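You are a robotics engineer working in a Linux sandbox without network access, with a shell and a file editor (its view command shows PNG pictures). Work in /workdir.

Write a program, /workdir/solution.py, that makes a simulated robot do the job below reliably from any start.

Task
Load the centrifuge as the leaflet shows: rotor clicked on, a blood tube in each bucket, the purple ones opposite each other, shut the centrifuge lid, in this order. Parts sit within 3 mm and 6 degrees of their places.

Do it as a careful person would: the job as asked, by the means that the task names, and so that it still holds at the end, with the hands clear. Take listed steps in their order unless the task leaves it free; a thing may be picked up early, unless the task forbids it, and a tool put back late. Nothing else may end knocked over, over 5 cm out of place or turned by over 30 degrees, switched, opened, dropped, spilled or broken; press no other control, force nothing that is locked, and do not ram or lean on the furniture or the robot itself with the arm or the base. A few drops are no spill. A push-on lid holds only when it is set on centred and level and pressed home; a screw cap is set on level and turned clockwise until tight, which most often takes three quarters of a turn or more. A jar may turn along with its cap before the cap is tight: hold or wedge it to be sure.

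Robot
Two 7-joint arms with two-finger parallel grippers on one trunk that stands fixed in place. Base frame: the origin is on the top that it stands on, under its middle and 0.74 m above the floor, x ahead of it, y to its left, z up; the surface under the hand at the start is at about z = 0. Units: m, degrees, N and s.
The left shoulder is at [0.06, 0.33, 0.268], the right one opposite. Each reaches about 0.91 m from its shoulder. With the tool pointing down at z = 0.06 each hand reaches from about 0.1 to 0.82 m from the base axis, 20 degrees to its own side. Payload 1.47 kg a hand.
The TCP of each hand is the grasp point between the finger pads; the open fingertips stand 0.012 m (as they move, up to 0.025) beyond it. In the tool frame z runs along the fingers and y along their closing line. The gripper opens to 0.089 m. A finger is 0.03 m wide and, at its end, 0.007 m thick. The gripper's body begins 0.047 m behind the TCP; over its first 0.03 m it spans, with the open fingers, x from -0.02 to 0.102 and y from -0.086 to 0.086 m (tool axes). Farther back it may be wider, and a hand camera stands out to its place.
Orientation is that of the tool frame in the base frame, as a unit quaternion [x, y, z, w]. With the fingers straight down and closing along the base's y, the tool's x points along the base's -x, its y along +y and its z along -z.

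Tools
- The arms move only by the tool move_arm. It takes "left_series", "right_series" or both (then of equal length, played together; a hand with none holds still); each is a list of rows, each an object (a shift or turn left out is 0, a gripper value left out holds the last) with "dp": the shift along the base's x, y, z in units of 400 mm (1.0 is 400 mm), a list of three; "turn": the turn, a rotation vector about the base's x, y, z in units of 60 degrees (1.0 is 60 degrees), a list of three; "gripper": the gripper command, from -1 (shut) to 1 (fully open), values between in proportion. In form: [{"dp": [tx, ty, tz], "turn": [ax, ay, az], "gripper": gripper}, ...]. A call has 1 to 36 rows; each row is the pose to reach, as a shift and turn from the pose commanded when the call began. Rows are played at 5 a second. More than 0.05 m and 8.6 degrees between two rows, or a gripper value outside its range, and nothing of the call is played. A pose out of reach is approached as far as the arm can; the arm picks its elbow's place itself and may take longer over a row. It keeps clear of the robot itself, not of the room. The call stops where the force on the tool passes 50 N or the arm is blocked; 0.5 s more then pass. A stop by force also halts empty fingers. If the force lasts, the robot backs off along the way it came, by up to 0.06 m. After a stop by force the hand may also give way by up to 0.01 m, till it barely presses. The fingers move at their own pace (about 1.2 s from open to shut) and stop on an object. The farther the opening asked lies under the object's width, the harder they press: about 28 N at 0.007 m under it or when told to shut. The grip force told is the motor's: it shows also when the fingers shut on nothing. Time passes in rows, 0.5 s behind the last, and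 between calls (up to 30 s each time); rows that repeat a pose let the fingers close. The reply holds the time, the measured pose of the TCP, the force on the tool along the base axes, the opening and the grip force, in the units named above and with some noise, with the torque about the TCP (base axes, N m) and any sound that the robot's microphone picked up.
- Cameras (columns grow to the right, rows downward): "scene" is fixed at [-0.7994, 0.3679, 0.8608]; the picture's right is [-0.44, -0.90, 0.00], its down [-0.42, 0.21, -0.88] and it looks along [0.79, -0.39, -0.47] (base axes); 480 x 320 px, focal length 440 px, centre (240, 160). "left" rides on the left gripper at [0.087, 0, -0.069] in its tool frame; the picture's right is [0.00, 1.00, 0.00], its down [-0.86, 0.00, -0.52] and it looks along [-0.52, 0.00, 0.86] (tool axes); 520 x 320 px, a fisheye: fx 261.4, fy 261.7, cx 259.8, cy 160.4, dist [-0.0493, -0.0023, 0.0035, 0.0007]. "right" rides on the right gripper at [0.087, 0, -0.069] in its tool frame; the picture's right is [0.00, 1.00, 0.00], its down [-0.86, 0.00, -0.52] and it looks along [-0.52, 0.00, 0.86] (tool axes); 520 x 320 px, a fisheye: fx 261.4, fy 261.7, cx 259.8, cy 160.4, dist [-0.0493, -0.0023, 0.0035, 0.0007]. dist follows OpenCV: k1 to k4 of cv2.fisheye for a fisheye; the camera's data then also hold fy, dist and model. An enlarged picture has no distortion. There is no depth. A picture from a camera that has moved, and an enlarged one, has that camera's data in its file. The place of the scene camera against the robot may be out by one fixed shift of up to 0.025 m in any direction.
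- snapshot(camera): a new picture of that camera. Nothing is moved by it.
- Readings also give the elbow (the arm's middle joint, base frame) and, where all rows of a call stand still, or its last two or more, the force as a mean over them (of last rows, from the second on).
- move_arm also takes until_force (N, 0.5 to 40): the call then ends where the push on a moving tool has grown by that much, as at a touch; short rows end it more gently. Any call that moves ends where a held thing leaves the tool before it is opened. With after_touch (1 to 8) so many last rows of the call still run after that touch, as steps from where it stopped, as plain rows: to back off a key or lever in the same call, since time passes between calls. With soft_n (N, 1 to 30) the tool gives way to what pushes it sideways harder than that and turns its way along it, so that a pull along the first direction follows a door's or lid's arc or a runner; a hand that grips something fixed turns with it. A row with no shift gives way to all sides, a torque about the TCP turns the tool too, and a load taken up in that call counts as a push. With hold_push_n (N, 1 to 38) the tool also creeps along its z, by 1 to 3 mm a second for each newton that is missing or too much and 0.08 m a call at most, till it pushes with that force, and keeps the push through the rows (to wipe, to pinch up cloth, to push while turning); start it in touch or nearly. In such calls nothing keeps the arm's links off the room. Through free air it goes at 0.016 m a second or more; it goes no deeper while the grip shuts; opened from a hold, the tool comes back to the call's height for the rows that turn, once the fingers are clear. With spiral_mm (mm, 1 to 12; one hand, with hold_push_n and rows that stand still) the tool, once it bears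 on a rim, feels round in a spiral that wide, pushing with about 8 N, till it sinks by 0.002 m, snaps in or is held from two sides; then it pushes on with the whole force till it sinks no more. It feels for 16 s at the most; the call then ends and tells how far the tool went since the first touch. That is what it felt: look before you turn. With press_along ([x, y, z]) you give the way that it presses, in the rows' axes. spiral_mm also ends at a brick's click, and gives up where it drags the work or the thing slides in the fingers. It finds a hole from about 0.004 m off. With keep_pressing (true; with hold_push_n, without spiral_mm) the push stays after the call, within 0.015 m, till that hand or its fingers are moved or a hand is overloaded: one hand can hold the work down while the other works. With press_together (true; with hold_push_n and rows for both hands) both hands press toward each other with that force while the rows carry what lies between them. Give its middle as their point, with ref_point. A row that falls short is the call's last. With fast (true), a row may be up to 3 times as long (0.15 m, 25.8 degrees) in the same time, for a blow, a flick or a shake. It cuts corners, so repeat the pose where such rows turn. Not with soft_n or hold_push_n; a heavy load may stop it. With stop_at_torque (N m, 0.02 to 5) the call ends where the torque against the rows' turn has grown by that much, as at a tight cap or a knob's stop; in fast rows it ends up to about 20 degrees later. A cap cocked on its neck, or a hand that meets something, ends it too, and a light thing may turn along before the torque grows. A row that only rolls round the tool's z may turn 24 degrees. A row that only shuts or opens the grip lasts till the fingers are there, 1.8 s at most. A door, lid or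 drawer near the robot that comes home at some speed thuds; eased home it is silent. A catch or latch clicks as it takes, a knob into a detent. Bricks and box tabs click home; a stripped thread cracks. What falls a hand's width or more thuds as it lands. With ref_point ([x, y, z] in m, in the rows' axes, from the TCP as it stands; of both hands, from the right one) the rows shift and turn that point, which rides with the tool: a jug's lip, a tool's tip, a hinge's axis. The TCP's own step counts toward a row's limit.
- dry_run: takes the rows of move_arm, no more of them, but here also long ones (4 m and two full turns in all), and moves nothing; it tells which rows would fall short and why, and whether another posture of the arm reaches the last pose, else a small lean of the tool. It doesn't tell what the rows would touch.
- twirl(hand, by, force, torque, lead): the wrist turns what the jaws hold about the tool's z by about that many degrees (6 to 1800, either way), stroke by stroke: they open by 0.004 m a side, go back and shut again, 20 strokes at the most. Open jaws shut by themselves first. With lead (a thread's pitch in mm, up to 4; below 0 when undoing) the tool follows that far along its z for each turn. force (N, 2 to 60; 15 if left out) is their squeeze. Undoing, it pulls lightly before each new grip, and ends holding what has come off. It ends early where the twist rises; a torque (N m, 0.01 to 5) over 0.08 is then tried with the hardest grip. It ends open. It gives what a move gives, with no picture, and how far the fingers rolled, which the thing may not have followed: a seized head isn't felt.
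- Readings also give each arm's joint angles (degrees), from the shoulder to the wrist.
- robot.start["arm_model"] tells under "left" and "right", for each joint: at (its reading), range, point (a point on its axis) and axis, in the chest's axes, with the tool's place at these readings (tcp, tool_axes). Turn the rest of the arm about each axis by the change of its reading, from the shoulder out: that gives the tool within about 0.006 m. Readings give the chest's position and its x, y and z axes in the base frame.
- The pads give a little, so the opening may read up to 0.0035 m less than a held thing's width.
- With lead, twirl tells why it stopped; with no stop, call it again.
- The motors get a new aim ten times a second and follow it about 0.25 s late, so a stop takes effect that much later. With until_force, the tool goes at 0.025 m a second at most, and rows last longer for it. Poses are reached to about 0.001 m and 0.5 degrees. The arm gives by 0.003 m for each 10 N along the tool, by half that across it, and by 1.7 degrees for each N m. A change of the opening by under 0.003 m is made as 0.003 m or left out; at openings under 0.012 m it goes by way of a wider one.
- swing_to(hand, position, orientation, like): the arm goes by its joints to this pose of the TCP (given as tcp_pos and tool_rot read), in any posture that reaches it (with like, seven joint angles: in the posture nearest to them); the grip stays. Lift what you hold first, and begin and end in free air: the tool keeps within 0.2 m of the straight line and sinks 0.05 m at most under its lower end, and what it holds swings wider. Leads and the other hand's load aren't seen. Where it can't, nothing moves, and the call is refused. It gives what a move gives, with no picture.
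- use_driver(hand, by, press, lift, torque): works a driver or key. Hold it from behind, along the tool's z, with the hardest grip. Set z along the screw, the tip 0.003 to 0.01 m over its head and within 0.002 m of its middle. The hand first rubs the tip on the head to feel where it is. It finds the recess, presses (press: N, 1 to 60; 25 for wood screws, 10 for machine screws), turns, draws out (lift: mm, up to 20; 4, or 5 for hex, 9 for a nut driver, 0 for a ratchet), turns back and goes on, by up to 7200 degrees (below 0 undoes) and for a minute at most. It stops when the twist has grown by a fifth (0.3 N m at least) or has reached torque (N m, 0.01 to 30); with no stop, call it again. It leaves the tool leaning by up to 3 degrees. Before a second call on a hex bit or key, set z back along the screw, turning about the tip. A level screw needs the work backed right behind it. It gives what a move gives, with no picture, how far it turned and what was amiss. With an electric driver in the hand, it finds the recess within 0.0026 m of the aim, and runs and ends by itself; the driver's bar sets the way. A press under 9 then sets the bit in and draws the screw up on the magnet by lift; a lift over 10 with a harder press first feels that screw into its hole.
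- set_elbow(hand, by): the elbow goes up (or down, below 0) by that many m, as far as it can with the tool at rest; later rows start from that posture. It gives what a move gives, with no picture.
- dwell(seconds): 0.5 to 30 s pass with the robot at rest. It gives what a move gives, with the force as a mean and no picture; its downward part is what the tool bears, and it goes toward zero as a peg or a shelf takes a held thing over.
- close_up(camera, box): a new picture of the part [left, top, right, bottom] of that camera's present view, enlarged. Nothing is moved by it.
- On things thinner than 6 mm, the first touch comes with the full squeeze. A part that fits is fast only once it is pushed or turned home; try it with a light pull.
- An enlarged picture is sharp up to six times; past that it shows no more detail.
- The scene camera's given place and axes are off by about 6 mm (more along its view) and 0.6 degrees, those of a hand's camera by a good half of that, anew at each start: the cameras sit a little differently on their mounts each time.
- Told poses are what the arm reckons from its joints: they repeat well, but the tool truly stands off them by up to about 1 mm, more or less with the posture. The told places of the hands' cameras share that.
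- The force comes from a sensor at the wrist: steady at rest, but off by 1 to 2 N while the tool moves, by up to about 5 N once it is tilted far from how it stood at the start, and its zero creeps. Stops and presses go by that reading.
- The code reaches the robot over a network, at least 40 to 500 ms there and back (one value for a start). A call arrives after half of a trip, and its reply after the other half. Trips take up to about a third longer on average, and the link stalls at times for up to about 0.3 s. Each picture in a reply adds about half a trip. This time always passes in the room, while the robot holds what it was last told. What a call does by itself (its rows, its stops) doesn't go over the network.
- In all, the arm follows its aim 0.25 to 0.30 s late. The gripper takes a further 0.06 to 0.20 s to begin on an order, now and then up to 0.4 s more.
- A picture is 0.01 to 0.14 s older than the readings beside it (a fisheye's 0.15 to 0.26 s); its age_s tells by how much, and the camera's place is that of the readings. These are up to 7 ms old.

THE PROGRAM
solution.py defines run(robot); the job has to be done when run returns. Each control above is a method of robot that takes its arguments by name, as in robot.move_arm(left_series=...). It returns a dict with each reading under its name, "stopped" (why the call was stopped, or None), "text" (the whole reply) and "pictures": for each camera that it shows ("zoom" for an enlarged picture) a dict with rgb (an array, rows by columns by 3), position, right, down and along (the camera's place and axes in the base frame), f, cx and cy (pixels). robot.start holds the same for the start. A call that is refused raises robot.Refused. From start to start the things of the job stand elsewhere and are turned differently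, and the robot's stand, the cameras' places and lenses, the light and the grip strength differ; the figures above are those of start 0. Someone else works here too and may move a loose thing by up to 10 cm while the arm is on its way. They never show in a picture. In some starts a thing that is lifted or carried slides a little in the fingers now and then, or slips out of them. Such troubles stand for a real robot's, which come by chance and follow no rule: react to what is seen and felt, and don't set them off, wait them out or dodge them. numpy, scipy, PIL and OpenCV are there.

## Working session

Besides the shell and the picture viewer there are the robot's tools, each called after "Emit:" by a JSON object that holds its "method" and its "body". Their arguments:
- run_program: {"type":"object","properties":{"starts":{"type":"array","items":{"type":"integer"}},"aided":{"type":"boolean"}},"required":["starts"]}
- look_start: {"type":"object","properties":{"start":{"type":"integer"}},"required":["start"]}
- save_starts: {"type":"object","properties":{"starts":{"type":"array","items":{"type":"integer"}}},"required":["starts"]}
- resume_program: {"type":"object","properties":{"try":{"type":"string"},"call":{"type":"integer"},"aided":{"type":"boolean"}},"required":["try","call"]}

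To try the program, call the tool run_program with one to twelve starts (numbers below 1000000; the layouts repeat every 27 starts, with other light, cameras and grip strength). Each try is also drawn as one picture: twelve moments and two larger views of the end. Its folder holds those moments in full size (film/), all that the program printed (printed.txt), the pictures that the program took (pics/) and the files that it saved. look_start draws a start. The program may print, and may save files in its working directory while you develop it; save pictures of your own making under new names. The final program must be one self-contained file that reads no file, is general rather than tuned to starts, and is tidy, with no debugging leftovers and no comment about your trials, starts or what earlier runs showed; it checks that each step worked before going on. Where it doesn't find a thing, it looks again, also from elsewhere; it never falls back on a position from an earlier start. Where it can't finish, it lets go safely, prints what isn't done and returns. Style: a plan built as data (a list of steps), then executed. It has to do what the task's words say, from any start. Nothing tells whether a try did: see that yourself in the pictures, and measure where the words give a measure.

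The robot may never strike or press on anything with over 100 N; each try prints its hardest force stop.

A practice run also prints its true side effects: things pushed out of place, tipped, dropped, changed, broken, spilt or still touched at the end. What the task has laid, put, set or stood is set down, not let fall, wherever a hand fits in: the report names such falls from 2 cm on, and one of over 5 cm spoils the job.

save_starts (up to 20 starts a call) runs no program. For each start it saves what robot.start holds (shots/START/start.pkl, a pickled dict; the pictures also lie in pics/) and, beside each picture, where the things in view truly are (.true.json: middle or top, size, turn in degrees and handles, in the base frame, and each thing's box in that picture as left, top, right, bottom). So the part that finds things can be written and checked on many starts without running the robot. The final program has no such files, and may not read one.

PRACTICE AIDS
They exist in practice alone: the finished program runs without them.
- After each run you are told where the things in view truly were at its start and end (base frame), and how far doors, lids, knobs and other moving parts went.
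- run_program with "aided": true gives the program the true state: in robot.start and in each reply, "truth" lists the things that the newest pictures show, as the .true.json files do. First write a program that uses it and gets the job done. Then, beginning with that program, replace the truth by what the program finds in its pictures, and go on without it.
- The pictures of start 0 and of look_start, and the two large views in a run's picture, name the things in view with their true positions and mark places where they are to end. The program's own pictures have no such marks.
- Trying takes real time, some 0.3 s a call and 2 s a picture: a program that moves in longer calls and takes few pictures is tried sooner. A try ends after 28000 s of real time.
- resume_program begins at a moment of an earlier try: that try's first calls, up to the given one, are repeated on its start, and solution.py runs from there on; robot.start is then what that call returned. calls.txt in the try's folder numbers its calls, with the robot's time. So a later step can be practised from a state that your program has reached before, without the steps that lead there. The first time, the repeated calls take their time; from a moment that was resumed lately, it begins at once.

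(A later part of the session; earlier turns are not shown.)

```bash
cd /workdir/dev; python3 lg.py 31:27001 -b 2>/dev/null | tail -80 | cut -c1-330
```

```text
   waiting bu[148 162]1.0 bu[194 254]1.0 bu[174 418]1.0 re[95 167]1.0 re[127 128]1.0 re[200 196]1.0 re[159 163]1.0 pu[129 199]1.0 pu[169 234]1.0 bu[205 429]0.4 re[692 893]0.5 re[221 195]0.4 pu[129 180]0.6 re[116 168]0.6 re[182 166]0.4 re[197 206]0.3 pu[176 211]0.7 re[173 148]0.6 re[141 111]0.4 re[470 244]0.3 re[429 599]0.5 re[42
   fit bucket fallen [252.2 180.0 53.3] d [82.8 -14.7 39.6] tilt 152.4 share 0.43
  > search
   waiting bu[148 162]1.0 bu[194 254]1.0 bu[174 418]1.0 re[95 167]1.0 re[127 128]1.0 re[200 196]1.0 re[159 163]1.0 pu[129 199]1.0 pu[169 234]1.0 bu[205 429]0.4 re[692 893]0.5 re[221 195]0.4 pu[129 180]0.6 re[116 168]0.6 re[182 166]0.4 re[197 206]0.3 pu[176 211]0.7 re[173 148]0.6 re[141 111]0.4 re[470 244]0.3 re[429 599]0.5 re[42
  > search
   waiting bu[148 162]1.0 bu[194 254]1.0 bu[174 418]1.0 re[95 167]1.0 re[127 128]1.0 re[200 196]1.0 re[159 163]1.0 pu[129 199]1.0 pu[169 234]1.0 bu[205 429]0.4 re[692 893]0.5 re[221 195]0.4 pu[129 180]0.6 re[116 168]0.6 re[182 166]0.4 re[197 206]0.3 pu[176 211]0.7 re[173 148]0.6 re[141 111]0.4 re[470 244]0.3 re[429 599]0.5 re[42
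  > search
   waiting bu[148 162]1.0 bu[194 254]1.0 bu[174 418]1.0 re[95 167]1.0 re[127 128]1.0 re[200 196]1.0 re[159 163]1.0 pu[129 199]1.0 pu[169 234]1.0 bu[205 429]0.4 re[692 893]0.5 re[221 195]0.4 pu[129 180]0.6 re[116 168]0.6 re[182 166]0.4 re[197 206]0.3 pu[176 211]0.7 re[173 148]0.6 re[141 111]0.4 re[470 244]0.3 re[429 599]0.5 re[42
  > search
   waiting bu[148 162]1.0 bu[194 254]1.0 bu[174 418]1.0 re[95 167]1.0 re[127 128]1.0 re[200 196]1.0 re[159 163]1.0 pu[129 199]1.0 pu[169 234]1.0 bu[205 429]0.4 re[692 893]0.5 re[221 195]0.4 pu[129 180]0.6 re[116 168]0.6 re[182 166]0.4 re[197 206]0.3 pu[176 211]0.7 re[173 148]0.9 re[141 111]0.4 re[429 599]0.5 re[423 572]0.4 re[20
   fit bucket fallen [161.6 152.5 14.1] d [57.0 48.8 0.4] tilt 173.7 share 0.44
   fit bucket up [309.3 132.6 64.0] d [0.0 0.0 0.0] tilt 0.0 share 0.00
   fit bucket fallen [295.7 142.5 53.7] d [-7.9 42.2 40.0] tilt 171.9 share 0.32
   chosen bucket [310 133] left 6.2 lean -18
   waiting bu[148 162]1.0 bu[194 254]1.0 bu[174 418]1.0 re[95 167]1.0 re[127 128]1.0 re[200 196]1.0 re[159 163]1.0 pu[129 199]1.0 pu[169 234]1.0 bu[205 429]0.4 re[692 893]0.5 re[221 195]0.4 pu[129 180]0.3 re[116 168]0.3 re[176 148]0.7 re[197 206]0.3 pu[176 211]0.7 re[173 148]0.6 re[141 111]0.4 re[429 599]0.5 re[423 572]0.4 re[20
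   fit bucket up [309.8 132.6 64.0] d [0.0 0.0 0.0] tilt 0.0 share 0.00
   fit bucket fallen [228.7 161.0 54.1] d [74.5 13.7 40.4] tilt 169.2 share 0.43
  > search
   waiting bu[148 162]1.0 bu[194 254]1.0 bu[174 418]1.0 re[95 167]1.0 re[127 128]1.0 re[200 196]1.0 re[159 163]1.0 pu[129 199]1.0 pu[169 234]1.0 bu[205 429]0.4 re[692 893]0.5 re[221 195]0.4 pu[129 180]0.3 re[116 168]0.6 re[176 148]0.7 re[197 206]0.3 pu[176 211]0.7 re[173 148]0.6 re[141 111]0.4 re[429 599]0.5 re[423 572]0.4 re[20
  > search
   waiting bu[148 162]1.0 bu[194 254]1.0 bu[174 418]1.0 re[95 167]1.0 re[127 128]1.0 re[200 196]1.0 re[159 163]1.0 pu[129 199]1.0 pu[169 234]1.0 bu[205 429]0.4 re[692 893]0.5 re[221 195]0.4 pu[129 180]0.3 re[116 168]0.6 re[176 148]0.7 re[197 206]0.3 pu[176 211]0.7 re[173 148]0.6 re[141 111]0.4 re[429 599]0.5 re[423 572]0.4 re[20
  > search
   waiting bu[148 162]1.0 bu[194 254]1.0 bu[174 418]1.0 re[95 167]1.0 re[127 128]1.0 re[200 196]1.0 re[159 163]1.0 pu[129 199]1.0 pu[169 234]1.0 bu[205 429]0.4 re[692 893]0.5 re[221 195]0.4 pu[129 180]0.3 re[116 168]0.6 re[176 148]0.7 re[197 206]0.3 pu[176 211]0.7 re[173 148]0.6 re[141 111]0.4 re[429 599]0.5 re[423 572]0.4 re[20
   chosen bucket [182 104] left 3.9 lean -8
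   waiting bu[148 162]1.0 bu[194 254]1.0 bu[174 418]1.0 re[95 167]1.0 re[127 128]1.0 re[200 196]1.0 re[159 163]1.0 pu[129 199]1.0 pu[169 234]1.0 bu[205 429]0.4 re[692 893]0.5 re[221 195]0.4 re[110 153]0.6 re[176 148]0.7 re[197 206]0.3 pu[176 211]0.7 re[173 148]0.3 re[143 118]0.5 re[429 599]0.5 re[423 572]0.4 re[206 177]0.5 re[47
   fit bucket up [205.5 83.3 64.0] d [23.3 -21.1 0.0] tilt 0.0 share 0.51
   fit bucket fallen [183.6 118.0 53.3] d [32.8 -18.1 39.6] tilt 6.7 share 0.58
   fit bucket fallen [64.4 187.6 59.7] d [38.6 -38.1 46.0] tilt 172.1 share 0.40
  > search
   waiting bu[184 118]1.0 bu[194 254]1.0 bu[174 418]1.0 re[95 167]1.0 re[127 128]1.0 re[200 196]1.0 re[159 163]1.0 pu[129 199]1.0 pu[169 234]1.0 bu[205 429]0.4 re[692 893]0.5 re[221 195]0.4 re[110 153]0.6 re[176 148]0.7 re[197 206]0.3 pu[176 211]0.7 re[173 148]0.3 re[143 118]0.5 re[429 599]0.5 re[423 572]0.4 re[206 177]0.5 re[47
  > search
   waiting bu[184 118]1.0 bu[194 254]1.0 bu[174 418]1.0 re[95 167]1.0 re[127 128]1.0 re[200 196]1.0 re[159 163]1.0 pu[129 199]1.0 pu[169 234]1.0 bu[205 429]0.4 re[692 893]0.5 re[221 195]0.4 re[110 153]0.6 re[176 148]0.7 re[197 206]0.3 pu[176 211]0.7 re[173 148]0.3 re[143 118]0.5 re[429 599]0.5 re[423 572]0.4 re[206 177]0.5 re[47
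  > search
   waiting bu[184 118]1.0 bu[194 254]1.0 bu[174 418]1.0 re[95 167]1.0 re[127 128]1.0 re[200 196]1.0 re[159 163]1.0 pu[129 199]1.0 pu[169 234]1.0 bu[205 429]0.4 re[692 893]0.5 re[221 195]0.4 re[110 153]0.6 re[176 148]0.7 re[197 206]0.3 pu[176 211]0.7 re[173 148]0.3 re[143 118]0.5 re[429 599]0.5 re[423 572]0.4 re[206 177]0.5 re[47
  > search
   waiting bu[184 118]1.0 bu[194 254]1.0 bu[174 418]1.0 re[95 167]1.0 re[127 128]1.0 re[200 196]1.0 re[159 163]1.0 pu[129 199]1.0 pu[169 234]1.0 bu[205 429]0.4 re[692 893]0.5 re[221 195]0.4 re[110 153]0.6 re[176 148]0.7 re[197 206]0.3 pu[176 211]0.7 re[173 148]0.3 re[143 118]0.5 re[429 599]0.5 re[423 572]0.4 re[206 177]0.5 re[47
   fit bucket fallen [125.6 133.6 13.3] d [9.7 7.5 -0.4] tilt 3.7 share 0.57
  > search
   waiting bu[126 134]1.0 bu[194 254]1.0 bu[174 418]1.0 re[95 167]1.0 re[127 128]1.0 re[200 196]1.0 re[159 163]1.0 pu[129 199]1.0 pu[169 234]1.0 bu[205 429]0.4 re[692 893]0.5 re[221 195]0.4 re[110 153]0.6 re[176 148]0.7 re[197 206]0.3 pu[176 211]0.7 re[173 148]0.3 re[143 118]0.5 re[429 599]0.5 re[423 572]0.4 re[206 177]0.5 re[47
  > search
   waiting bu[126 134]1.0 bu[194 254]1.0 bu[174 418]1.0 re[95 167]1.0 re[127 128]1.0 re[200 196]1.0 re[159 163]1.0 pu[129 199]1.0 pu[169 234]1.0 bu[205 429]0.4 re[692 893]0.5 re[221 195]0.4 re[110 153]0.6 re[176 148]0.7 re[197 206]0.3 pu[176 211]0.7 re[173 148]0.3 re[143 118]0.5 re[429 599]0.5 re[423 572]0.4 re[206 177]0.5 re[47
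  > search
   waiting bu[126 134]1.0 bu[194 254]1.0 bu[174 418]1.0 re[95 167]1.0 re[127 128]1.0 re[200 196]1.0 re[159 163]1.0 pu[129 199]1.0 pu[169 234]1.0 bu[205 429]0.4 re[692 893]0.5 re[221 195]0.4 re[110 153]0.6 re[176 148]0.7 re[197 206]0.3 pu[176 211]0.7 re[173 148]0.3 re[143 118]0.5 re[429 599]0.5 re[423 572]0.4 re[206 177]0.5 re[47
  > search
   waiting bu[126 134]1.0 bu[194 254]1.0 bu[174 418]1.0 re[95 167]1.0 re[127 128]1.0 re[200 196]1.0 re[159 163]1.0 pu[129 199]1.0 pu[169 234]1.0 bu[205 429]0.4 re[692 893]0.5 re[221 195]0.4 re[110 153]0.6 re[176 148]0.7 re[197 206]0.3 pu[176 211]0.7 re[173 148]0.3 re[143 118]0.5 re[429 599]0.5 re[423 572]0.4 re[206 177]0.5 re[47
  > search
   waiting bu[126 134]1.0 bu[194 254]1.0 bu[174 418]1.0 re[95 167]1.0 re[127 128]1.0 re[200 196]1.0 re[159 163]1.0 pu[129 199]1.0 pu[169 234]1.0 bu[205 429]0.4 re[692 893]0.5 re[221 195]0.4 re[110 153]0.6 re[176 148]0.7 re[197 206]0.3 pu[176 211]0.7 re[173 148]0.3 re[143 118]0.5 re[429 599]0.5 re[423 572]0.4 re[206 177]0.5 re[47
  > search
   waiting bu[126 134]1.0 bu[194 254]1.0 bu[174 418]1.0 re[95 167]1.0 re[127 128]1.0 re[200 196]1.0 re[159 163]1.0 pu[129 199]1.0 pu[169 234]1.0 bu[205 429]0.4 re[692 893]0.5 re[221 195]0.4 re[110 153]0.6 re[176 148]0.7 re[197 206]0.3 pu[176 211]0.7 re[173 148]0.3 re[143 118]0.5 re[429 599]0.5 re[423 572]0.4 re[206 177]0.5 re[47
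  > search
   waiting bu[126 134]1.0 bu[194 254]1.0 bu[174 418]1.0 re[95 167]1.0 re[127 128]1.0 re[200 196]1.0 re[159 163]1.0 pu[129 199]1.0 pu[169 234]1.0 bu[205 429]0.4 re[692 893]0.5 re[221 195]0.4 re[110 153]0.6 re[176 148]0.7 re[197 206]0.3 pu[176 211]0.7 re[173 148]0.3 re[143 118]0.5 re[429 599]0.5 re[423 572]0.4 re[206 177]0.5 re[47
  > search
   waiting bu[126 134]1.0 bu[194 254]1.0 bu[174 418]1.0 re[95 167]1.0 re[127 128]1.0 re[200 196]1.0 re[159 163]1.0 pu[129 199]1.0 pu[169 234]1.0 bu[205 429]0.4 re[692 893]0.5 re[221 195]0.4 re[110 153]0.6 re[176 148]0.7 re[197 206]0.3 pu[176 211]0.7 re[173 148]0.3 re[143 118]0.5 re[429 599]0.5 re[423 572]0.4 re[206 177]0.5 re[47
  ## hang a bucket in ring 6: no bucket found within reach
  > search
   waiting bu[126 134]1.0 bu[194 254]1.0 bu[174 418]1.0 re[95 167]1.0 re[127 128]1.0 re[200 196]1.0 re[159 163]1.0 pu[129 199]1.0 pu[169 234]1.0 bu[205 429]0.4 re[692 893]0.5 re[221 195]0.4 re[110 153]0.6 re[176 148]0.7 re[197 206]0.3 pu[176 211]0.7 re[173 148]0.3 re[143 118]0.5 re[429 599]0.5 re[423 572]0.4 re[206 177]0.5 re[47
  > search
   waiting bu[126 134]1.0 bu[194 254]1.0 bu[174 418]1.0 re[95 167]1.0 re[127 128]1.0 re[200 196]1.0 re[159 163]1.0 pu[129 199]1.0 pu[169 234]1.0 bu[205 429]0.4 re[692 893]0.5 re[221 195]0.4 re[110 153]0.6 re[176 148]0.7 re[197 206]0.3 pu[176 211]0.7 re[173 148]0.3 re[143 118]0.5 re[429 599]0.5 re[423 572]0.4 re[206 177]0.5 re[47
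  > search
   waiting bu[126 134]1.0 bu[194 254]1.0 bu[174 418]1.0 re[95 167]1.0 re[127 128]1.0 re[200 196]1.0 re[159 163]1.0 pu[129 199]1.0 pu[169 234]1.0 bu[205 429]0.4 re[692 893]0.5 re[221 195]0.4 re[110 153]0.6 re[176 148]0.7 re[197 206]0.3 pu[176 211]0.7 re[173 148]0.3 re[143 118]0.5 re[429 599]0.5 re[423 572]0.4 re[206 177]0.5 re[47
  > search
   waiting bu[126 134]1.0 bu[194 254]1.0 bu[174 418]1.0 re[95 167]1.0 re[127 128]1.0 re[200 196]1.0 re[159 163]1.0 pu[129 199]1.0 pu[169 234]1.0 bu[205 429]0.4 re[692 893]0.5 re[221 195]0.4 re[110 153]0.6 re[176 148]0.7 re[197 206]0.3 pu[176 211]0.7 re[173 148]0.3 re[143 118]0.5 re[429 599]0.5 re[423 572]0.4 re[206 177]0.5 re[47
  > search
   waiting bu[126 134]1.0 bu[194 254]1.0 bu[174 418]1.0 re[95 167]1.0 re[127 128]1.0 re[200 196]1.0 re[159 163]1.0 pu[129 199]1.0 pu[169 234]1.0 bu[205 429]0.4 re[692 893]0.5 re[221 195]0.4 re[110 153]0.6 re[176 148]0.7 re[197 206]0.3 pu[176 211]0.7 re[173 148]0.3 re[143 118]0.5 re[429 599]0.5 re[423 572]0.4 re[206 177]0.5 re[47
  > search
   waiting bu[126 134]1.0 bu[194 254]1.0 bu[174 418]1.0 re[95 167]1.0 re[127 128]1.0 re[200 196]1.0 re[159 163]1.0 pu[129 199]1.0 pu[169 234]1.0 bu[205 429]0.4 re[692 893]0.5 re[221 195]0.4 re[110 153]0.6 re[176 148]0.7 re[197 206]0.3 pu[176 211]0.7 re[173 148]0.3 re[143 118]0.5 re[429 599]0.5 re[423 572]0.4 re[206 177]0.5 re[47
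  > search
   waiting bu[126 134]1.0 bu[194 254]1.0 bu[174 418]1.0 re[95 167]1.0 re[127 128]1.0 re[200 196]1.0 re[159 163]1.0 pu[129 199]1.0 pu[169 234]1.0 bu[205 429]0.4 re[692 893]0.5 re[221 195]0.4 re[110 153]0.6 re[176 148]0.7 re[197 206]0.3 pu[176 211]0.7 re[173 148]0.3 re[143 118]0.5 re[429 599]0.5 re[423 572]0.4 re[206 177]0.5 re[47
  > search
   waiting bu[126 134]1.0 bu[194 254]1.0 bu[174 418]1.0 re[95 167]1.0 re[127 128]1.0 re[200 196]1.0 re[159 163]1.0 pu[129 199]1.0 pu[169 234]1.0 bu[205 429]0.4 re[692 893]0.5 re[221 195]0.4 re[110 153]0.6 re[176 148]0.7 re[197 206]0.3 pu[176 211]0.7 re[173 148]0.3 re[143 118]0.5 re[429 599]0.5 re[423 572]0.4 re[206 177]0.5 re[47
  > search
   waiting bu[126 134]1.0 bu[194 254]1.0 bu[174 418]1.0 re[95 167]1.0 re[127 128]1.0 re[200 196]1.0 re[159 163]1.0 pu[129 199]1.0 pu[169 234]1.0 bu[205 429]0.4 re[692 893]0.5 re[221 195]0.4 re[110 153]0.6 re[176 148]0.7 re[197 206]0.3 pu[176 211]0.7 re[173 148]0.3 re[143 118]0.5 re[429 599]0.5 re[423 572]0.4 re[206 177]0.5 re[47
  > search
   waiting bu[126 134]1.0 bu[194 254]1.0 bu[174 418]1.0 re[95 167]1.0 re[127 128]1.0 re[200 196]1.0 re[159 163]1.0 pu[129 199]1.0 pu[169 234]1.0 bu[205 429]0.4 re[692 893]0.5 re[221 195]0.4 re[110 153]0.6 re[176 148]0.7 re[197 206]0.3 pu[176 211]0.7 re[173 148]0.3 re[143 118]0.5 re[429 599]0.5 re[423 572]0.4 re[206 177]0.5 re[47
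  > search
   waiting bu[126 134]1.0 bu[194 254]1.0 bu[174 418]1.0 re[95 167]1.0 re[127 128]1.0 re[200 196]1.0 re[159 163]1.0 pu[129 199]1.0 pu[169 234]1.0 bu[205 429]0.4 re[692 893]0.5 re[221 195]0.4 re[110 153]0.6 re[176 148]0.7 re[197 206]0.3 pu[176 211]0.7 re[173 148]0.3 re[143 118]0.5 re[429 599]0.5 re[423 572]0.4 re[206 177]0.5 re[47
  > search
   waiting bu[126 134]1.0 bu[194 254]1.0 bu[174 418]1.0 re[95 167]1.0 re[127 128]1.0 re[200 196]1.0 re[159 163]1.0 pu[129 199]1.0 pu[169 234]1.0 bu[205 429]0.4 re[692 893]0.5 re[221 195]0.4 re[110 153]0.6 re[176 148]0.7 re[197 206]0.3 pu[176 211]0.7 re[173 148]0.3 re[143 118]0.5 re[429 599]0.5 re[423 572]0.4 re[206 177]0.5 re[47
  ## hang a bucket in ring 6: no bucket found within reach
  ## Not done: hang a bucket in ring 6; put a red tube in bucket 2; put a red tube in bucket 3; put a red tube in bucket 5; put a red tube in bucket 6; put a purple tube in bucket 1; put a purple tube in b
```

```bash
cd /workdir/dev; cat src/5_bench.py src/6_ways.py
```

```text
# ---------------------------------------------------------------- model of the bench
def slab(z):
    return prism((0, 0, z - 0.5), (3, 3, 0.5))


class Bench:
    """The centrifuge with what stands around it, the parts that wait and those that are in."""

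    def __init__(self, spindle, degrees):
        self.spindle, self.degrees = spindle, degrees
        self.lid_angle = LID_OPEN
        self.rotor_degrees = None
        self.waiting, self.seated, self.vacated = [], [], []

    @property
    def turn(self):
        return about(UP, self.degrees)

    def box(self, origin, centre, half, corner=0.0, tilt=0.0, hole=-1.0):
        """An obstacle in the centrifuge's frame, tilted backward about a line through origin."""
        axes = self.turn @ about(X, -tilt)
        return prism(self.spindle + self.turn @ origin + axes @ centre, half, corner, axes, hole)

    def housing(self, hole=-1.0):
        middle, half = (HOUSING_BACK + HOUSING_FRONT) / 2, (HOUSING_BACK - HOUSING_FRONT) / 2
        return [self.box(0 * UP, (0, 0, RIM_Z / 2), (HOUSING_SIDE, HOUSING_BACK, RIM_Z / 2), 0.035, hole=hole),
                self.box(0 * UP, (0, middle - half + 0.017, RIM_Z / 2), (0.1, 0.02, RIM_Z / 2), 0.02)]

    def lid(self, degrees, spare=0.0):
        """The lid at this angle; with some edge to spare, without its tab."""
        discs = [self.box(HINGE, (0, -HINGE[1], z), (r - spare, r - spare, h), r - spare, degrees)
                 for z, r, h in ((0.003, LID_RADIUS, 0.011), (0.022, 0.095, 0.014))]
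        tab = self.box(HINGE, (0, -TAB_REACH, 0.002), (TAB_WIDTH / 2, 0.013, 0.007), tilt=degrees)
        return discs if spare else discs + [tab]

    def leaflet(self, behind=0.0):
        """The room beside the centrifuge in which the leaflet leans."""
        return self.box(np.array([0.375, 0.02 + behind, 0.0]), (0, 0.1, 0.165), (0.245, 0.1, 0.165), tilt=24)

    def fixtures(self):
        walls = [self.box(0 * UP, (0, WALL_BEHIND + 0.5, 0), (3, 0.5, 3)),
                 self.box(0 * UP, (WALL_BESIDE + 0.5, 0, 0), (0.5, 3, 3))]
        return MAST + FEET + walls + [self.leaflet()]

    def from_afar(self):
        """Obstacles for long moves, which pass over all small things."""
        full_bowl = rod(self.spindle, self.spindle + 0.15 * UP, 0.06)
        return self.fixtures() + self.housing() + self.lid(self.lid_angle) + [slab(0.09), full_bowl]

    @property
    def tube_holes(self):
        return [level(p.top, 0.0) for p in self.waiting + self.vacated
                if p.kind in TUBES and p.score > 0.75 and not p.fallen]

    def close_by(self, without=None, floor=0.0):
        """Obstacles for short moves between the small things."""
        parts = [p for p in self.waiting if p.score > 0.45 and not (without and p.same_as(without))] + self.seated
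        rods = [rod(p.at(p.kind.length), p.top, p.kind.width / 2) for p in parts]
        rods += [rod(hole, hole + TUBE_RACK_Z * UP, 0.032) for hole in self.tube_holes]
        return self.fixtures() + self.housing(RIM_RADIUS) + self.lid(self.lid_angle) + [slab(floor)] + rods

    def at_best(self, part):
        """The part where it would have most room, within the doubt about its place."""
        tops = part.top + min(part.doubt, 0.01) * compass(np.arange(0.0, 360.0, 45))
        return replace(part, top=tops[distance_to(self.close_by(part, -1.0), tops).argmax()])

    def forget(self, part):
        self.waiting = [p for p in self.waiting if not p.same_as(part)]

    def supports(self, place):
        """The heights on which a fallen part may rest at this place."""
        if distance_to(self.housing(), level(place, RIM_Z / 2)) < 0:
            return ()
        return 0.0, TUBE_RACK_Z if any(apart(hole, place) < 0.04 for hole in self.tube_holes) else BUCKET_RACK_Z

    def standing_spots(self, kind):
        """Places that parts were taken from and where one of this kind can stand."""
        former = {ROTOR: (ROTOR,), BUCKET: (ROTOR, BUCKET)}.get(kind, TUBES)
        spots = [Part(kind, level(p.top, kind.rest_z), np.eye(3), 1.0, 0.003)
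                 for p in self.vacated if p.kind in former]
        return [spot for spot in spots if self.is_free(spot)]

    def lying_spots(self, kind):
        """Ways for a bucket or a tube to lie where something has stood on the bare bench."""
        if kind is ROTOR:
            return []
        spots = [lying(kind, kind.length / 2, level(p.top, kind.width / 2 + 0.002), toward)
                 for p in self.vacated if p.top[2] < RACKED_Z - 0.003 for toward in np.arange(0.0, 360.0, 45)]
        prisms = self.close_by(floor=-1.0)
        return [spot for spot in spots if distance_to(prisms, spot.spine).min() > kind.width]

    def is_free(self, spot):
        return all(apart(point, spot.top) > 2 * spot.kind.width for p in self.waiting for point in p.spine)

    def screens(self):
        """What hides the bench from a camera."""
        return MAST + self.housing() + self.lid(self.lid_angle) + [self.leaflet(0.09)]

    def covers(self, points, edge=0.0):
        local = (points - self.spindle) @ self.turn
        return (np.abs(local[..., 0]) < 0.7 - edge) & (np.abs(local[..., 1] - 0.025) < 0.41 - edge)

    def cells(self):
        """Spots that cover the bench."""
        grid = np.array([(x, y, 0.05) for x in np.arange(-0.65, 0.66, 0.05) for y in np.arange(-0.35, 0.41, 0.05)])
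        spots = self.spindle + grid @ self.turn.T
        return spots[distance_to(self.screens(), spots) > 0.01]

    def seat(self, kind, number, spindle):
        """The part as it sits in the end. The seats count from the one along the hinge."""
        if kind is ROTOR:
            return Part(kind, level(spindle, kind.seat_z), self.turn)
        ring = spindle + RING_PITCH * compass(np.float64(self.rotor_degrees + 60 * number))
        return Part(kind, level(ring, kind.seat_z), np.eye(3))

    def tab(self, degrees, reach=TAB_REACH):
        return self.spindle + self.turn @ (HINGE + about(X, -degrees) @ [0, -reach, 0.002])


def in_sight(eye, points, prisms, samples):
    """Which points can be seen from the eye past the prisms."""
    rays = points[:, None] + np.linspace(0, 0.9, samples)[:, None] * (eye - points)[:, None]
    return distance_to(prisms, rays).min(1) > 0.004


def past_balls(eye, points, balls):
    """Which points can be seen from the eye past the balls."""
    balls = balls[np.linalg.norm(balls[:, :3] - eye, axis=1) > 0.05]
    lengths, rays = np.linalg.norm(points - eye, axis=1), unit(points - eye)
    along = np.clip(rays @ (balls[:, :3] - eye).T, 0, lengths[:, None])
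    misses = np.linalg.norm(eye + along[..., None] * rays[:, None] - balls[:, :3], axis=2)
    return (misses > balls[:, 3] + 0.003).all(1)


def coverage(view, cells, screens):
    """How well a wide picture shows each of the cells, from 0 to 1."""
    pixels = view.project(cells)
    worth = np.clip((0.75 - np.linalg.norm(cells - view.place, axis=1)) / 0.35, 0, 1) * view.shows(pixels)
    worth[(pixels[:, 1] > 0.62 * view.size[1]) & (np.abs(pixels[:, 0] - view.centre[0]) > 40)] = 0
    if worth.any():
        worth[worth > 0] *= in_sight(view.place, cells[worth > 0], screens, 14)
    return worth


# ---------------------------------------------------------------- choosing postures
TAB_GRIP_REACH = 0.247
LID_ANGLES = np.linspace(LID_OPEN, 0.0, 6)


@dataclass(frozen=True)
class Grips:
    """The ways of holding the tool that are tried together."""
    yaw_step: float
    leans: tuple         # about the closing line
    rolls: tuple         # across it: a bucket tips along in part as the fingers shut
    offsets: tuple       # of the pads from the part's head: toward the camera, or along it if it lies
    rise: float          # of the pads above their usual place
    retreats: tuple      # how far the part is lifted, and then drawn back along the tool
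    swivels: tuple       # of the elbow
    play: float          # of the open fingers, as a share of the usual
    floor: float         # the height that the hand keeps above
    least_room: float
    highest_cost: float

    def gap(self, kind):
        return kind.width + self.play * (0.018 if kind in TUBES else 0.026)


USUAL = Grips(yaw_step=15.0, leans=(0, 8, -8, 18, -18, 30, -30), rolls=(0,), offsets=(0.0,), rise=0.0,
              retreats=((0.05, 0.05),), swivels=(0, -0.5, 0.5, -1, 1), play=1.0, floor=LOW_THINGS_Z,
              least_room=0.012, highest_cost=14.0)
AWKWARD = Grips(yaw_step=7.5, leans=(0, -6, -12, 12, -20, 20, -28, 35, -36, -45, 50, 65), rolls=(0, -15, 15),
                offsets=(0.0, -0.006, 0.006, -0.01, 0.01), rise=0.003, retreats=((0.05, 0.05), (0.015, 0.11)),
                swivels=(0, -0.5, 0.5, -1, 1, -2.4, 2.4, -2.9, 2.9), play=0.55, floor=0.0,
                least_room=0.005, highest_cost=np.inf)
RAISING = replace(AWKWARD, leans=(25, 35, 45, 15, 55, 65), rolls=(0, -10, 10), offsets=(0.0,), play=0.7, floor=-0.005)
SHIFTING = replace(RAISING, leans=(0, 15, -15, 30, -30, 45, -45), offsets=(0.0, 0.027, 0.04, 0.052, 0.064))


@dataclass
class Way:
    """A short run of tool poses, the postures that reach them and what speaks against it."""
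    hand: Hand = None
    cost: float = np.inf
    places: np.ndarray = None
    turns: np.ndarray = None
    postures: np.ndarray = None
    goal: Part = None        # the part that it leads to, or the place for the load
    grips: Grips = USUAL

    def __bool__(self):
        return bool(np.isfinite(self.cost))


def cheapest(ways):
    return min(ways, key=lambda way: way.cost, default=Way())


def best_way(hand, spaces, places, turns, extra=0.0, shunned=(), grips=USUAL, goal=None):
    """The best of several runs of poses (run, pose), each pose judged in its own space.

    Runs with the camera on a shunned side, or near a pose that the robot refused, count as worse.
    """
    def crowding(rooms):
        return 60 * np.maximum(0, 0.05 - rooms) + 200 * np.maximum(0, 0.014 - rooms)

    linkage = hand.linkage
    room = np.min([space.hand_room(places[:, k], turns[:, k]) for k, space in enumerate(spaces)], 0)
    costs = extra + crowding(room) + sum(2 * np.maximum(turns[:, 0, :, 0] @ side, 0) ** 2 for side in shunned)
    for place, turn in zip(*linkage.tool(hand.barred)):
        unlike = (((places - place) / 0.012) ** 2).sum(2) + (((turns - turn) / 0.4) ** 2).sum((2, 3))
        costs += 12 * np.exp(-unlike.min(1))
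    runs = [run for run in np.argsort(costs) if room[run] > grips.least_room][:120]
    runs, swivels = np.repeat(runs, len(grips.swivels)).astype(int), np.tile(grips.swivels, len(runs))
    postures, rooms = np.zeros((len(runs), len(spaces), 7)), np.ones(len(runs))
    alive = np.arange(len(runs))
    for k, space in enumerate(spaces):
        if len(alive):
            seed = postures[alive, k - 1] if k else None
            q, holds = linkage.solve(places[runs[alive], k], turns[runs[alive], k], swivels[alive], seed)
            postures[alive, k], alive = q, alive[holds]
        if len(alive):
            rooms[alive] = np.minimum(rooms[alive], space.clearances(postures[alive, k])[:, 0])
            alive = alive[rooms[alive] > grips.least_room]
    if not len(alive):
        return Way()
    q, runs = postures[alive], runs[alive]
    slack = np.minimum(q - linkage.limits[:, 0], linkage.limits[:, 1] - q).min((1, 2))
    straight_wrist = np.maximum(0, 0.3 - np.abs(q[:, :, 5]).min(1))
    effort = np.abs(q[:, 0] - hand.posture) @ [0.1, 0.1, 0.1, 0.1, 0.2, 0.1, 0.15]
    costs = (costs[runs] + 1.2 * np.abs(swivels[alive]) + crowding(rooms[alive])
             + 3 * np.maximum(0, 0.25 - slack) + 3 * straight_wrist + effort)
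    best = costs.argmin()
    return Way(hand, float(costs[best]), places[runs[best]], turns[runs[best]], q[best], goal, grips)


def grip_pose(part, turn):
    """Where the TCP is when the pads lie on the part with the tool turned like this."""
    pads = part.at(part.kind.grip_depth - PAD_BACK)
    return pads - (fingertip(part.kind.width) - PAD_BACK) * turn[..., 2]


def in_tool_frame(part, place, turn):
    return part.carried(-turn.T @ place, turn.T)


def gripped(part, place, turn):
    """The part in the tool's frame, once the pads have centred it and lined it up with them."""
    load, depth = in_tool_frame(part, place, turn), part.kind.grip_depth - PAD_BACK
    axis = unit(load.axes[:, 2] * [1, 0, 1])
    tip = Rotation.align_vectors([axis], [load.axes[:, 2]])[0].as_matrix()
    return replace(load, top=load.at(depth) * [1, 0, 1] + depth * axis, axes=tip @ load.axes)


def narrow_gap(kind):
    return kind.width + (0.02 if kind is ROTOR else 0.011)


def runs_to_standing(part, lean, grips):
    """Places (over, near, at, lifted, drawn back, clear), tool turns and costs for taking an upright part."""
    kind = part.kind
    tries = product(np.arange(0, 360, grips.yaw_step), grips.rolls if kind is BUCKET else (0,), grips.offsets,
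                    ((0.09, 0.05),) if kind in TUBES else grips.retreats)
    yaws, rolls, offsets, lifts, backs = np.array([np.hstack(row) for row in tries]).T
    turns = np.array([tool_down(yaw, lean) @ about(X, roll) for yaw, roll in zip(yaws, rolls)])
    at = grip_pose(part, turns) + offsets[:, None] * compass(yaws) + grips.rise * UP
    near, lift = at - backs[:, None] * turns[:, :, 2], np.outer(lifts, UP)
    over = level(near, np.maximum(near[:, 2], 0.135))
    clear = level(near, np.maximum(near[:, 2] + lifts, at[:, 2] + 0.11))
    costs = np.abs(rolls) / 8 + (offsets / 0.006) ** 2 + 1.5 * (lifts < 0.05)
    return np.stack([over, near, at, at + lift, near + lift, clear], 1), turns, costs


def runs_to_lying(part, lean, grips):
    """The same for a lying part, with the fingers leaning toward its foot and all but touching its support."""
    kind, toward = part.kind, heading(-part.axes[:, 2])
    tries = product((1, -1), grips.rolls, grips.offsets, grips.retreats)
    sides, rolls, offsets, lifts, backs = np.array(
        [np.hstack(row) for row in tries if row[0] * lean >= -30 and row[2] < kind.length - 0.018]).T
    turns = np.array([about(part.axes[:, 2], roll) @ tool_down(toward + 90 * (1 - side), side * lean)
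                      for side, roll in zip(sides, rolls)])
    depths = 0.009 + offsets + 0.012 * np.clip(lean / 35, -1, 1)
    corner_z = part.top[2] - min(kind.width / 2 - 0.002, 0.009)
    tip_z = corner_z + np.abs(turns[:, 2, :2]) @ [0.015, grips.gap(kind) / 2 + 0.007]
    at = level(part.at(depths[:, None]), tip_z) - fingertip(kind.width) * turns[:, :, 2]
    near = at + np.outer(lifts, UP)
    back = near - (backs - 0.05)[:, None] * turns[:, :, 2]
    over, clear = (level(back, np.maximum(back[:, 2], z)) for z in (0.135, 0.2))
    return np.stack([over, near, at, near, back, clear], 1), turns, np.abs(rolls) / 5 + (lifts < 0.05)


def way_to_take(hand, space, part, lean, grips, extra, shunned):
    """The best way to a part, from where the camera sees it, and away with it."""
    places, turns, costs = (runs_to_standing if part.upright else runs_to_lying)(part, lean, grips)
    plainest = costs.argmin()
    laden = replace(space, gap=part.kind.width, load=gripped(part, places[plainest, 2], turns[plainest]))
    eyes = places[:, 0] + turns @ CAMERA_PLACE
    hidden = distance_to(space.prisms, np.linspace(part.top + 0.01 * UP, eyes, 25, axis=1)).min(1) < 0.008
    return best_way(hand, [space] * 5 + [laden if part.upright else space], places, np.repeat(turns[:, None], 6, 1),
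                    extra + costs + 5 * hidden, shunned, grips, part)


def by_the_head(load):
    """Whether the fingers leave the part free below its head."""
    depth = (load.top - fingertip(load.kind.width) * UP) @ load.axes[:, 2]
    return depth < load.kind.grip_depth + 0.012


def way_to_seat(hand, space, load, seat, clear_z, shunned):
    """With the load's foot at a clear height, half way down, and with the load in its place."""
    spins = np.arange(0, 360, 60.0 if seat.kind is ROTOR else USUAL.yaw_step)
    turns = np.array([seat.axes @ about(UP, spin) @ load.axes.T for spin in spins])
    at = seat.top - turns @ load.top
    rise = (clear_z + seat.kind.length - seat.top[2]) * UP
    places = np.stack([at + rise, at + rise / 2, at], 1)
    steep = np.maximum(np.degrees(np.arccos(np.clip(-turns[:, 2, 2], -1, 1))) - 45, 0) / 8
    return best_way(hand, [space] * 3, places, np.repeat(turns[:, None], 3, 1), steep, shunned, goal=seat)


def way_to_shut(hand, spaces, bench):
    """Over the open lid's tab, then with the tab between the pads at each of the lid's angles."""
    places, turns, extra = [], [], []
    for side in (-90, 90):
        for first in (0, 20, -20, 40, -40):
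            for last in (0, 15, -15, 30, -30):
                run = [tool_down(bench.degrees + side, lean) for lean in np.linspace(first, last, len(LID_ANGLES))]
                at = [tab_grip(bench, angle, turn) for angle, turn in zip(LID_ANGLES, run)]
                places.append([at[0] - 0.06 * run[0][:, 2], *at, at[-1] + 0.09 * UP])
                turns.append([run[0], *run, run[-1]])
                extra.append((abs(first) + 2 * abs(last)) / 40)
    return best_way(hand, [spaces[0], *spaces, spaces[-1]], np.array(places), np.array(turns), np.array(extra))


def tab_grip(bench, angle, turn):
    return bench.tab(angle, TAB_GRIP_REACH) - (fingertip(TAB_WIDTH) - 0.007) * turn[:, 2]


def rolls_over(hand, space, target):
    """Postures that differ by the last joint alone, with the fingers pointing at the target."""
    linkage = hand.linkage
    outward, rolls = heading(target - linkage.shoulder), np.radians(np.linspace(-135, 135, 13))
    tries = np.array([(lean, aside, distance, swivel) for lean in (0, 12, 25, 40, 55) for aside in (0, -40, 40)
                      for distance in (0.1, 0.14, 0.2) for swivel in USUAL.swivels if lean or not aside])
    turns = np.array([tool_down(outward + aside, lean) for lean, aside, _, _ in tries])
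    q, holds = linkage.solve(target - tries[:, 2:3] * turns[:, :, 2], turns, tries[:, 3])
    sweeps = np.repeat(q[holds, None], len(rolls), 1)
    sweeps[:, :, 6] = rolls if hand.posture[6] < 0 else -rolls
    rooms = np.array([space.clearance(sweep).min() for sweep in sweeps])
    if not (rooms > 0.02).any():
        return None
    costs = np.abs(tries[holds]) @ [0.04, 0.005, 10, 1] + 80 * np.maximum(0, 0.04 - rooms) + 100 * (rooms <= 0.02)
    return sweeps[costs.argmin(), ::4]


def raised_postures(hand, count=900):
    """A spread of postures in which the arm stands tall and takes up little room."""
    chance = np.random.default_rng(0)
    q = np.tile(np.clip(hand.posture, -2.8, 2.8), (count, 1))
    q[:, 0] += chance.normal(0, 1.1, count)
    q[:, 1:5] = chance.uniform([-0.7, -0.9, 0.7, 0.0], [0.8, 0.9, 1.6, 0.0], (count, 4))
    q[:, 5] = np.pi - q[:, 1] - q[:, 3] - chance.uniform(0, 0.7, count)
    return q[hand.linkage.within_limits(q)]


def legs(linkage, start, goal):
    """The straight way of the joints, cut into legs on which the tool keeps near the chord."""
    places = linkage.tool(np.linspace(start, goal, 9))[0]
    astray = np.linalg.norm(places - np.linspace(places[0], places[-1], 9), axis=1).max()
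    dip = places[[0, -1], 2].min() - places[:, 2].min()
    if astray < 0.09 and dip < 0.025 and np.abs(goal - start).max() < 3.3:
        return [goal]
    return legs(linkage, start, (start + goal) / 2) + legs(linkage, (start + goal) / 2, goal)
```

```bash
cd /workdir/dev; sed -n 1,330p src/7_job.py
```

```text
# ---------------------------------------------------------------- the job
# Where a part is tried that will not go in: shifts along the pads and across them.
FEELS = np.array([(0, 0), (0, 0), (4, 0), (-4, 0), (0, 4), (0, -4), (8, 0), (-8, 0)]) / 1000


class Job:
    """Both hands at the bench, and the steps that they can carry out."""

    def __init__(self, robot):
        self.robot = robot
        self.hands = [Hand(robot, side) for side in ("left", "right")]
        self.bench = None
        self.last_hand = None
        self.cells = self.unseen = None
        self.failures = []       # place and tool turn of each look or grasp that came to nothing
        self.raisable = {}       # for spots to lay a part on: whether it can be raised from there
        self.in_doubt = False    # whether the seat at hand may be filled already

    def other(self, hand):
        return self.hands[1 - self.hands.index(hand)]

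    @property
    def workers(self):
        """The hands that reach the centrifuge."""
        return [hand for hand in self.hands if hand.spindle is not None]

    # ------------------------------------------------------------ getting about
    def column(self, hand):
        """Balls that cover what an arm cannot move out of the way."""
        return hand.balls()[:(hand.linkage.balls[:, 0] <= 1).sum()]

    def far_space(self, hand, other=None):
        prisms = self.bench.from_afar() if self.bench else MAST + [slab(0.4)]
        other = self.other(hand).balls() if other is None else other
        return Space(hand.linkage, np.array(prisms), other, max(hand.gap, 0.03), hand.load)

    def near_space(self, hand, gap, prisms):
        return Space(hand.linkage, np.array(prisms), self.column(self.other(hand)), gap, precise=True)

    def shunned(self, place):
        """The sides from which something has failed at this place."""
        return [turn[:, 0] for where, turn in self.failures if apart(where, place) < 0.02]

    def check_load(self, hand):
        """Raise if the fingers have lost what they held."""
        where = hand.held
        hand.open(0.0)
        if hand.gap < where.kind.girth - 0.005:
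            hand.load, self.in_doubt = None, True
            self.miss(where.top, 0.2)
            raise Trouble(f"the {where.kind.name} slipped out of the fingers")

    def check_move(self, hand):
        """Raise if the last move was stopped."""
        reason = hand.stopped
        if reason and hand.load:
            self.check_load(hand)
        if reason:
            raise Trouble(reason)

    def go(self, hand, goal):
        for _ in range(4):
            route = self.far_space(hand).route(hand.posture, goal, hand.barred)
            if route is None:
                break
            for posture in [p for a, b in zip([hand.posture, *route], route) for p in legs(hand.linkage, a, b)]:
                if not hand.swing(posture):
                    break
                self.check_move(hand)
            else:
                return
        hand.bar(goal)
        raise Trouble(f"no free way for the {hand.side} arm")

    def make_way(self, hand, postures):
        """Raise the other arm out of the way if it is near where this one is going."""
        idle = self.other(hand)
        wanted = hand.balls(np.vstack([np.linspace(hand.posture, postures[0], 4)[1:], postures]), 2)
        now = idle.distance(idle.posture, wanted)[0]
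        if now > 0.1:
            return
        space, parks = self.far_space(idle), raised_postures(idle)
        rooms = space.clearance(parks)
        distances, places = idle.distance(parks, wanted), idle.linkage.tool(parks)[0]
        from_bowl, stretch = (np.linalg.norm((places - p)[:, :2], axis=1)
                              for p in (self.bench.spindle, idle.linkage.shoulder))
        merits = (3 * np.minimum(distances, 0.12) + np.minimum(distances, 0.2) + 6 * np.minimum(rooms, 0.05)
                  + 0.4 * np.minimum(from_bowl, 0.5) - 0.4 * np.maximum(stretch - 0.35, 0)
                  - 0.04 * np.abs(parks - idle.posture).max(1) - (rooms <= 0.02))
        for best in np.argsort(-merits)[:4]:
            better = rooms[best] > 0.02 and distances[best] > now + 0.02
            if better and space.route(idle.posture, parks[best], idle.barred):
                return self.go(idle, parks[best])

    def approach(self, hand, postures):
        """Bring the hand to the first of the postures, with all of them free of the other arm."""
        self.make_way(hand, postures)
        if hand.distance(postures, self.other(hand).balls()).min() < 0.004:
            hand.bar(postures[0])
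            raise Trouble("the other arm is in the way")
        self.go(hand, postures[0])
        self.last_hand = hand

    # ------------------------------------------------------------ finding things
    def find_centrifuge(self):
        views = [View(self.robot.start["pictures"][hand.side]) for hand in self.hands]
        found = [spot_bowl(view) for view in views]
        for hand, roll in [(hand, roll) for roll in (0.0, 2.0, -2.0, 1.0, -1.0) for hand in self.hands]:
            if max(score for _, score in found) > 0.55:
                break
            self.go(hand, np.r_[hand.posture[:6], roll])
            views.append(hand.look())
            found.append(spot_bowl(views[-1]))
        spindle, score = max(found, key=lambda f: f[1])
        if score < 0.45:
            raise Trouble("the centrifuge is not in sight")
        self.bench = Bench(spindle, spot_heading(views, spindle))

    def measure_with(self, hand):
        """Picture the bowl from four sides, which also trues this hand's camera."""
        bench = self.bench
        bowl = bench.spindle + RIM_Z * UP
        postures = rolls_over(hand, self.far_space(hand, self.column(self.other(hand))), bowl)
        if postures is None:
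            raise Trouble("the bowl is out of reach")
        self.approach(hand, postures)
        pictures = []
        for posture in postures:
            if not pictures or hand.swing(posture):
                self.check_move(hand)
                pictures.append(hand.zoom(bowl, 0.15).picture)
        fix, spindle, degrees, share = fit_centrifuge(pictures, bench.spindle, bench.degrees)
        if share < 0.4:
            raise Trouble("the bowl does not look as it should")
        hand.fix, hand.spindle = fix, spindle
        hand.white = housing_white([View(p, fix) for p in pictures], spindle)
        if len(self.workers) == 1:
            bench.spindle, bench.degrees = spindle, degrees

    def measure_centrifuge(self):
        for hand in 2 * sorted(self.hands, key=lambda h: apart(h.linkage.shoulder, self.bench.spindle)):
            try:
                if hand.spindle is None:
                    self.measure_with(hand)
            except Trouble as trouble:
                print(f"measuring with the {hand.side} hand: {trouble}")
        if not self.workers:
            raise Trouble("no hand reaches the centrifuge")

    def in_plain_view(self, view, parts, balls=None):
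        """Those of the parts that would show in a wide picture if they were real, and are no known fallen part."""
        bench, screens = self.bench, self.bench.screens()
        balls = np.vstack([h.balls() for h in self.hands]) if balls is None else balls
        fallen = np.array([(*point, p.kind.width / 2) for p in bench.waiting if p.fallen for point in p.spine])

        def visible(part):
            points = np.array([part.top, part.at(0.02), part.at(0.05)])
            clear = in_sight(view.place, points, screens, 70) & past_balls(view.place, points, balls)
            beyond = view.on_level(view.project(points[:2]), 0.0)
            return (bench.covers(part.top) and clear[:2].all() and (clear[2] or part.kind is not BUCKET)
                    and past_balls(view.place, beyond, fallen.reshape(-1, 4)).any())

        return [part for part in parts if visible(part)]

    def survey(self, view, balls=None):
        """Bring the list of the parts that stand and wait up to date with a wide picture."""
        bench, screens = self.bench, self.bench.screens()
        shown = coverage(view, self.cells, screens)
        bench_light = np.median(view.value("light", self.cells[shown > 0])) if shown.any() else np.inf
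        for kind in STOCK:
            found = self.in_plain_view(view, spot_standing(view, kind, kind.rest_z), balls)
            for part in found if kind is BUCKET else ():
                part.score *= 1 - 0.75 * like_a_hole(view, part, bench_light)
            for known in [part for part in bench.waiting if part.kind is kind and not part.fallen]:
                twin = min(found, key=lambda p: apart(p.top, known.top), default=None)
                if twin and apart(twin.top, known.top) < min(0.024, twin.doubt + known.doubt):
                    found.remove(twin)
                    known.score = max(known.score, twin.score)
                    if twin.doubt < known.doubt:
                        known.top, known.doubt = twin.top, twin.doubt
                elif coverage(view, known.top[None], screens)[0] > 0.7 and self.in_plain_view(view, [known], balls):
                    known.score -= 0.3
            bench.waiting += found
        bench.waiting = [part for part in bench.waiting if part.score > 0.15]
        self.unseen *= 1 - 0.85 * shown

    def hunt(self, hand, view, kind):
        """Look closely at what may be a fallen part of this kind in the hand's last wide picture."""
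        bench, found = self.bench, []
        guesses = [] if kind is ROTOR else self.in_plain_view(view, spot_lying(view, kind, 0.0))
        for _ in range(3):
            if not guesses:
                break
            middle = guesses[0].at(kind.length / 2)
            seen, share = fit_fallen(hand.zoom(middle, 0.08), guesses[0], 0.02, hand.gap, bench.supports)
            guesses = [p for p in guesses if apart(p.at(kind.length / 2), middle) > 0.04]
            if share > 0.55 and seen.fallen:
                found = [p for p in found if not p.same_as(seen)] + [replace(seen, score=1.0)]
                bench.waiting = found + [p for p in bench.waiting if p.kind is not kind
                                         or all(apart(p.top, new.top) > 0.1 for new in found)]
                guesses = self.in_plain_view(view, guesses)

    def miss(self, place, spread):
        """Something should lie near this place: look there first."""
        self.unseen += 3 * np.exp(-0.5 * (np.linalg.norm((self.cells - place)[:, :2], axis=1) / spread) ** 2)

    @cached_property
    def vantages(self):
        """Postures to look from: hand, posture, and how well each cell shows from there."""
        found, screens = [], self.bench.screens()
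        for hand in self.hands:
            poses = [(level(hand.linkage.shoulder, z) + radius * compass(bearing), tool_down(bearing + yaw, 15))
                     for bearing in np.arange(-150.0, 151.0, 25.0) for yaw in (0, 75, -75, 130, -130)
                     for radius, z in ((0.24, 0.33), (0.4, 0.33), (0.55, 0.27))]
            places, turns = (np.array(column) for column in zip(*poses))
            postures, holds = hand.linkage.solve(places, turns)
            holds &= self.far_space(hand, self.column(self.other(hand))).clearance(postures) > 0.04
            found += [(hand, q, coverage(hand.view_from(p, r), self.cells, screens))
                      for q, p, r in zip(postures[holds], places[holds], turns[holds])]
        return found

    def search(self, missing=None):
        """Picture the part of the bench that has been seen least. A missing kind is sought lying, too."""
        def merit(vantage):
            hand, posture, shown = vantage
            effort = np.abs(posture - hand.posture).max() + 1.5 * (hand is not self.last_hand)
            return shown @ self.unseen / (1 + 0.12 * effort)

        best = max(range(len(self.vantages)), key=lambda i: merit(self.vantages[i]))
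        hand, posture, _ = self.vantages.pop(best)
        self.approach(hand, posture[None])
        view = hand.look()
        self.survey(view)
        if missing:
            self.hunt(hand, view, missing)

    def survey_bench(self):
        bench = self.bench
        self.cells = bench.cells()
        self.unseen = np.where(np.linalg.norm(self.cells - bench.spindle, axis=1) < 0.5, 1.0, 0.2)
        for hand in self.hands:
            at_start = [h.balls(np.radians(self.robot.start[f"{h.side}_joint angles"])) for h in self.hands]
            self.survey(View(hand.lens, hand.fix, hand.white), np.vstack(at_start))
        for _ in range(6):
            sure = [part.kind for part in bench.waiting if part.score > 0.62]
            if all(sure.count(kind) >= count for kind, count in STOCK.items()):
                break
            self.search()

    # ------------------------------------------------------------ taking a part
    def room_to_take(self, hand, part, grips):
        floor = min(grips.floor, part.kind.rest_z - part.kind.grip_depth - 0.012)
        return self.near_space(hand, grips.gap(part.kind), self.bench.close_by(part, floor))

    def plan_grasp(self, part, number, grips):
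        """The best way to take this part such that the same hand can bring it on."""
        best = Way()
        for lean, hand in product(grips.leans, self.workers):
            extra = abs(lean) / 16 + 0.8 * (hand is not self.last_hand)
            if extra >= best.cost:
                continue
            space = self.room_to_take(hand, part, grips)
            way = way_to_take(hand, space, part, lean, grips, extra, self.shunned(part.top))
            if way.cost < best.cost:
                way.cost += self.cost_onward(hand, gripped(part, way.places[2], way.turns[2]), number, grips)
                best = cheapest([best, way])
        return best if best.cost < grips.highest_cost else Way()

    def cost_onward(self, hand, load, number, grips):
        """What it takes to seat the load or, after an unusual grip, to put it where it is easier to take."""
        cost = self.plan_seating(hand, load, number).cost
        if cost == np.inf and grips is not USUAL:
            cost = 10 + self.plan_standing(hand, load).cost
        if cost == np.inf and grips is SHIFTING:
            cost = 20 + self.plan_laying(hand, load).cost
        return cost

    def plan_placing(self, hand, load, place, clear_z):
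        space = self.near_space(hand, narrow_gap(load.kind), self.bench.close_by())
        return way_to_seat(hand, space, load, place, clear_z, self.shunned(place.top))

    def plan_seating(self, hand, load, number):
        seat = self.bench.seat(load.kind, number, hand.spindle)
        return self.plan_placing(hand, load, seat, 0.162) if by_the_head(load) else Way()

    def plan_standing(self, hand, load):
        return cheapest(self.plan_placing(hand, load, spot, 0.115) for spot in self.bench.standing_spots(load.kind))

    def plan_laying(self, hand, load):
        """A way to lay the load down such that it can be taken by its head and raised."""
        for spot in self.bench.lying_spots(load.kind):
            way, key = self.plan_placing(hand, load, spot, 0.115), (spot.kind, *spot.top)
            if way and key not in self.raisable:
                self.raisable[key] = self.plan_grasp(spot, 0, RAISING).cost < 20
            if way and self.raisable[key]:
                return way
        return Way()

    def choose(self, kind, number):
        """The way to a waiting part of this kind, easy ones first. Looks around if there is none."""
        def trust(part):
            return min(part.score, 0.7) - 0.1 * len(self.shunned(part.top))

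        for looks in range(12):
            parts = [p for p in self.bench.waiting if p.kind is kind and trust(p) >= (0.55 if looks < 3 else 0)]
            parts.sort(key=lambda p: 0.2 * apart(p.top, self.last_hand.linkage.shoulder) - trust(p))
            down = [p for p in parts if not p.upright]
            sure, likely, faint = ([p for p in parts if p.upright and low < p.score <= high]
                                   for low, high in ((0.75, np.inf), (0.55, 0.75), (0.0, 0.55)))
            for grips, some in ((USUAL, sure), (AWKWARD, sure), (AWKWARD, map(self.bench.at_best, sure)),
                                (RAISING, down), (SHIFTING, down), (USUAL, likely + faint), (AWKWARD, likely)):
                way = next(filter(None, (self.plan_grasp(part, number, grips) for part in some)), None)
                if way:
                    return way
            self.search(kind)
        raise Trouble(f"no {kind.name} found within reach")

    def examine(self, hand, part):
        """The part as a close picture shows it, or None if it is not there."""
        kind = part.kind
        if part.fallen:
            view = hand.zoom(part.at(kind.length / 2), 0.08)
            seen, share = fit_fallen(view, part, 0.04, hand.gap, self.bench.supports)
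            return replace(seen, score=1.0) if share > 0.5 else None
        view = hand.zoom(part.at(0.02), 0.08 if kind is ROTOR else 0.05)
        seen, share = fit_upright(view, part, 0.03, hand.gap)
        if share <= (0.75 if kind is BUCKET and not is_dark(view, seen) else 0.5):
            return None
        return replace(settle_height(view, seen, hand.gap) if kind is BUCKET else seen, score=1.0, doubt=0.003)
```

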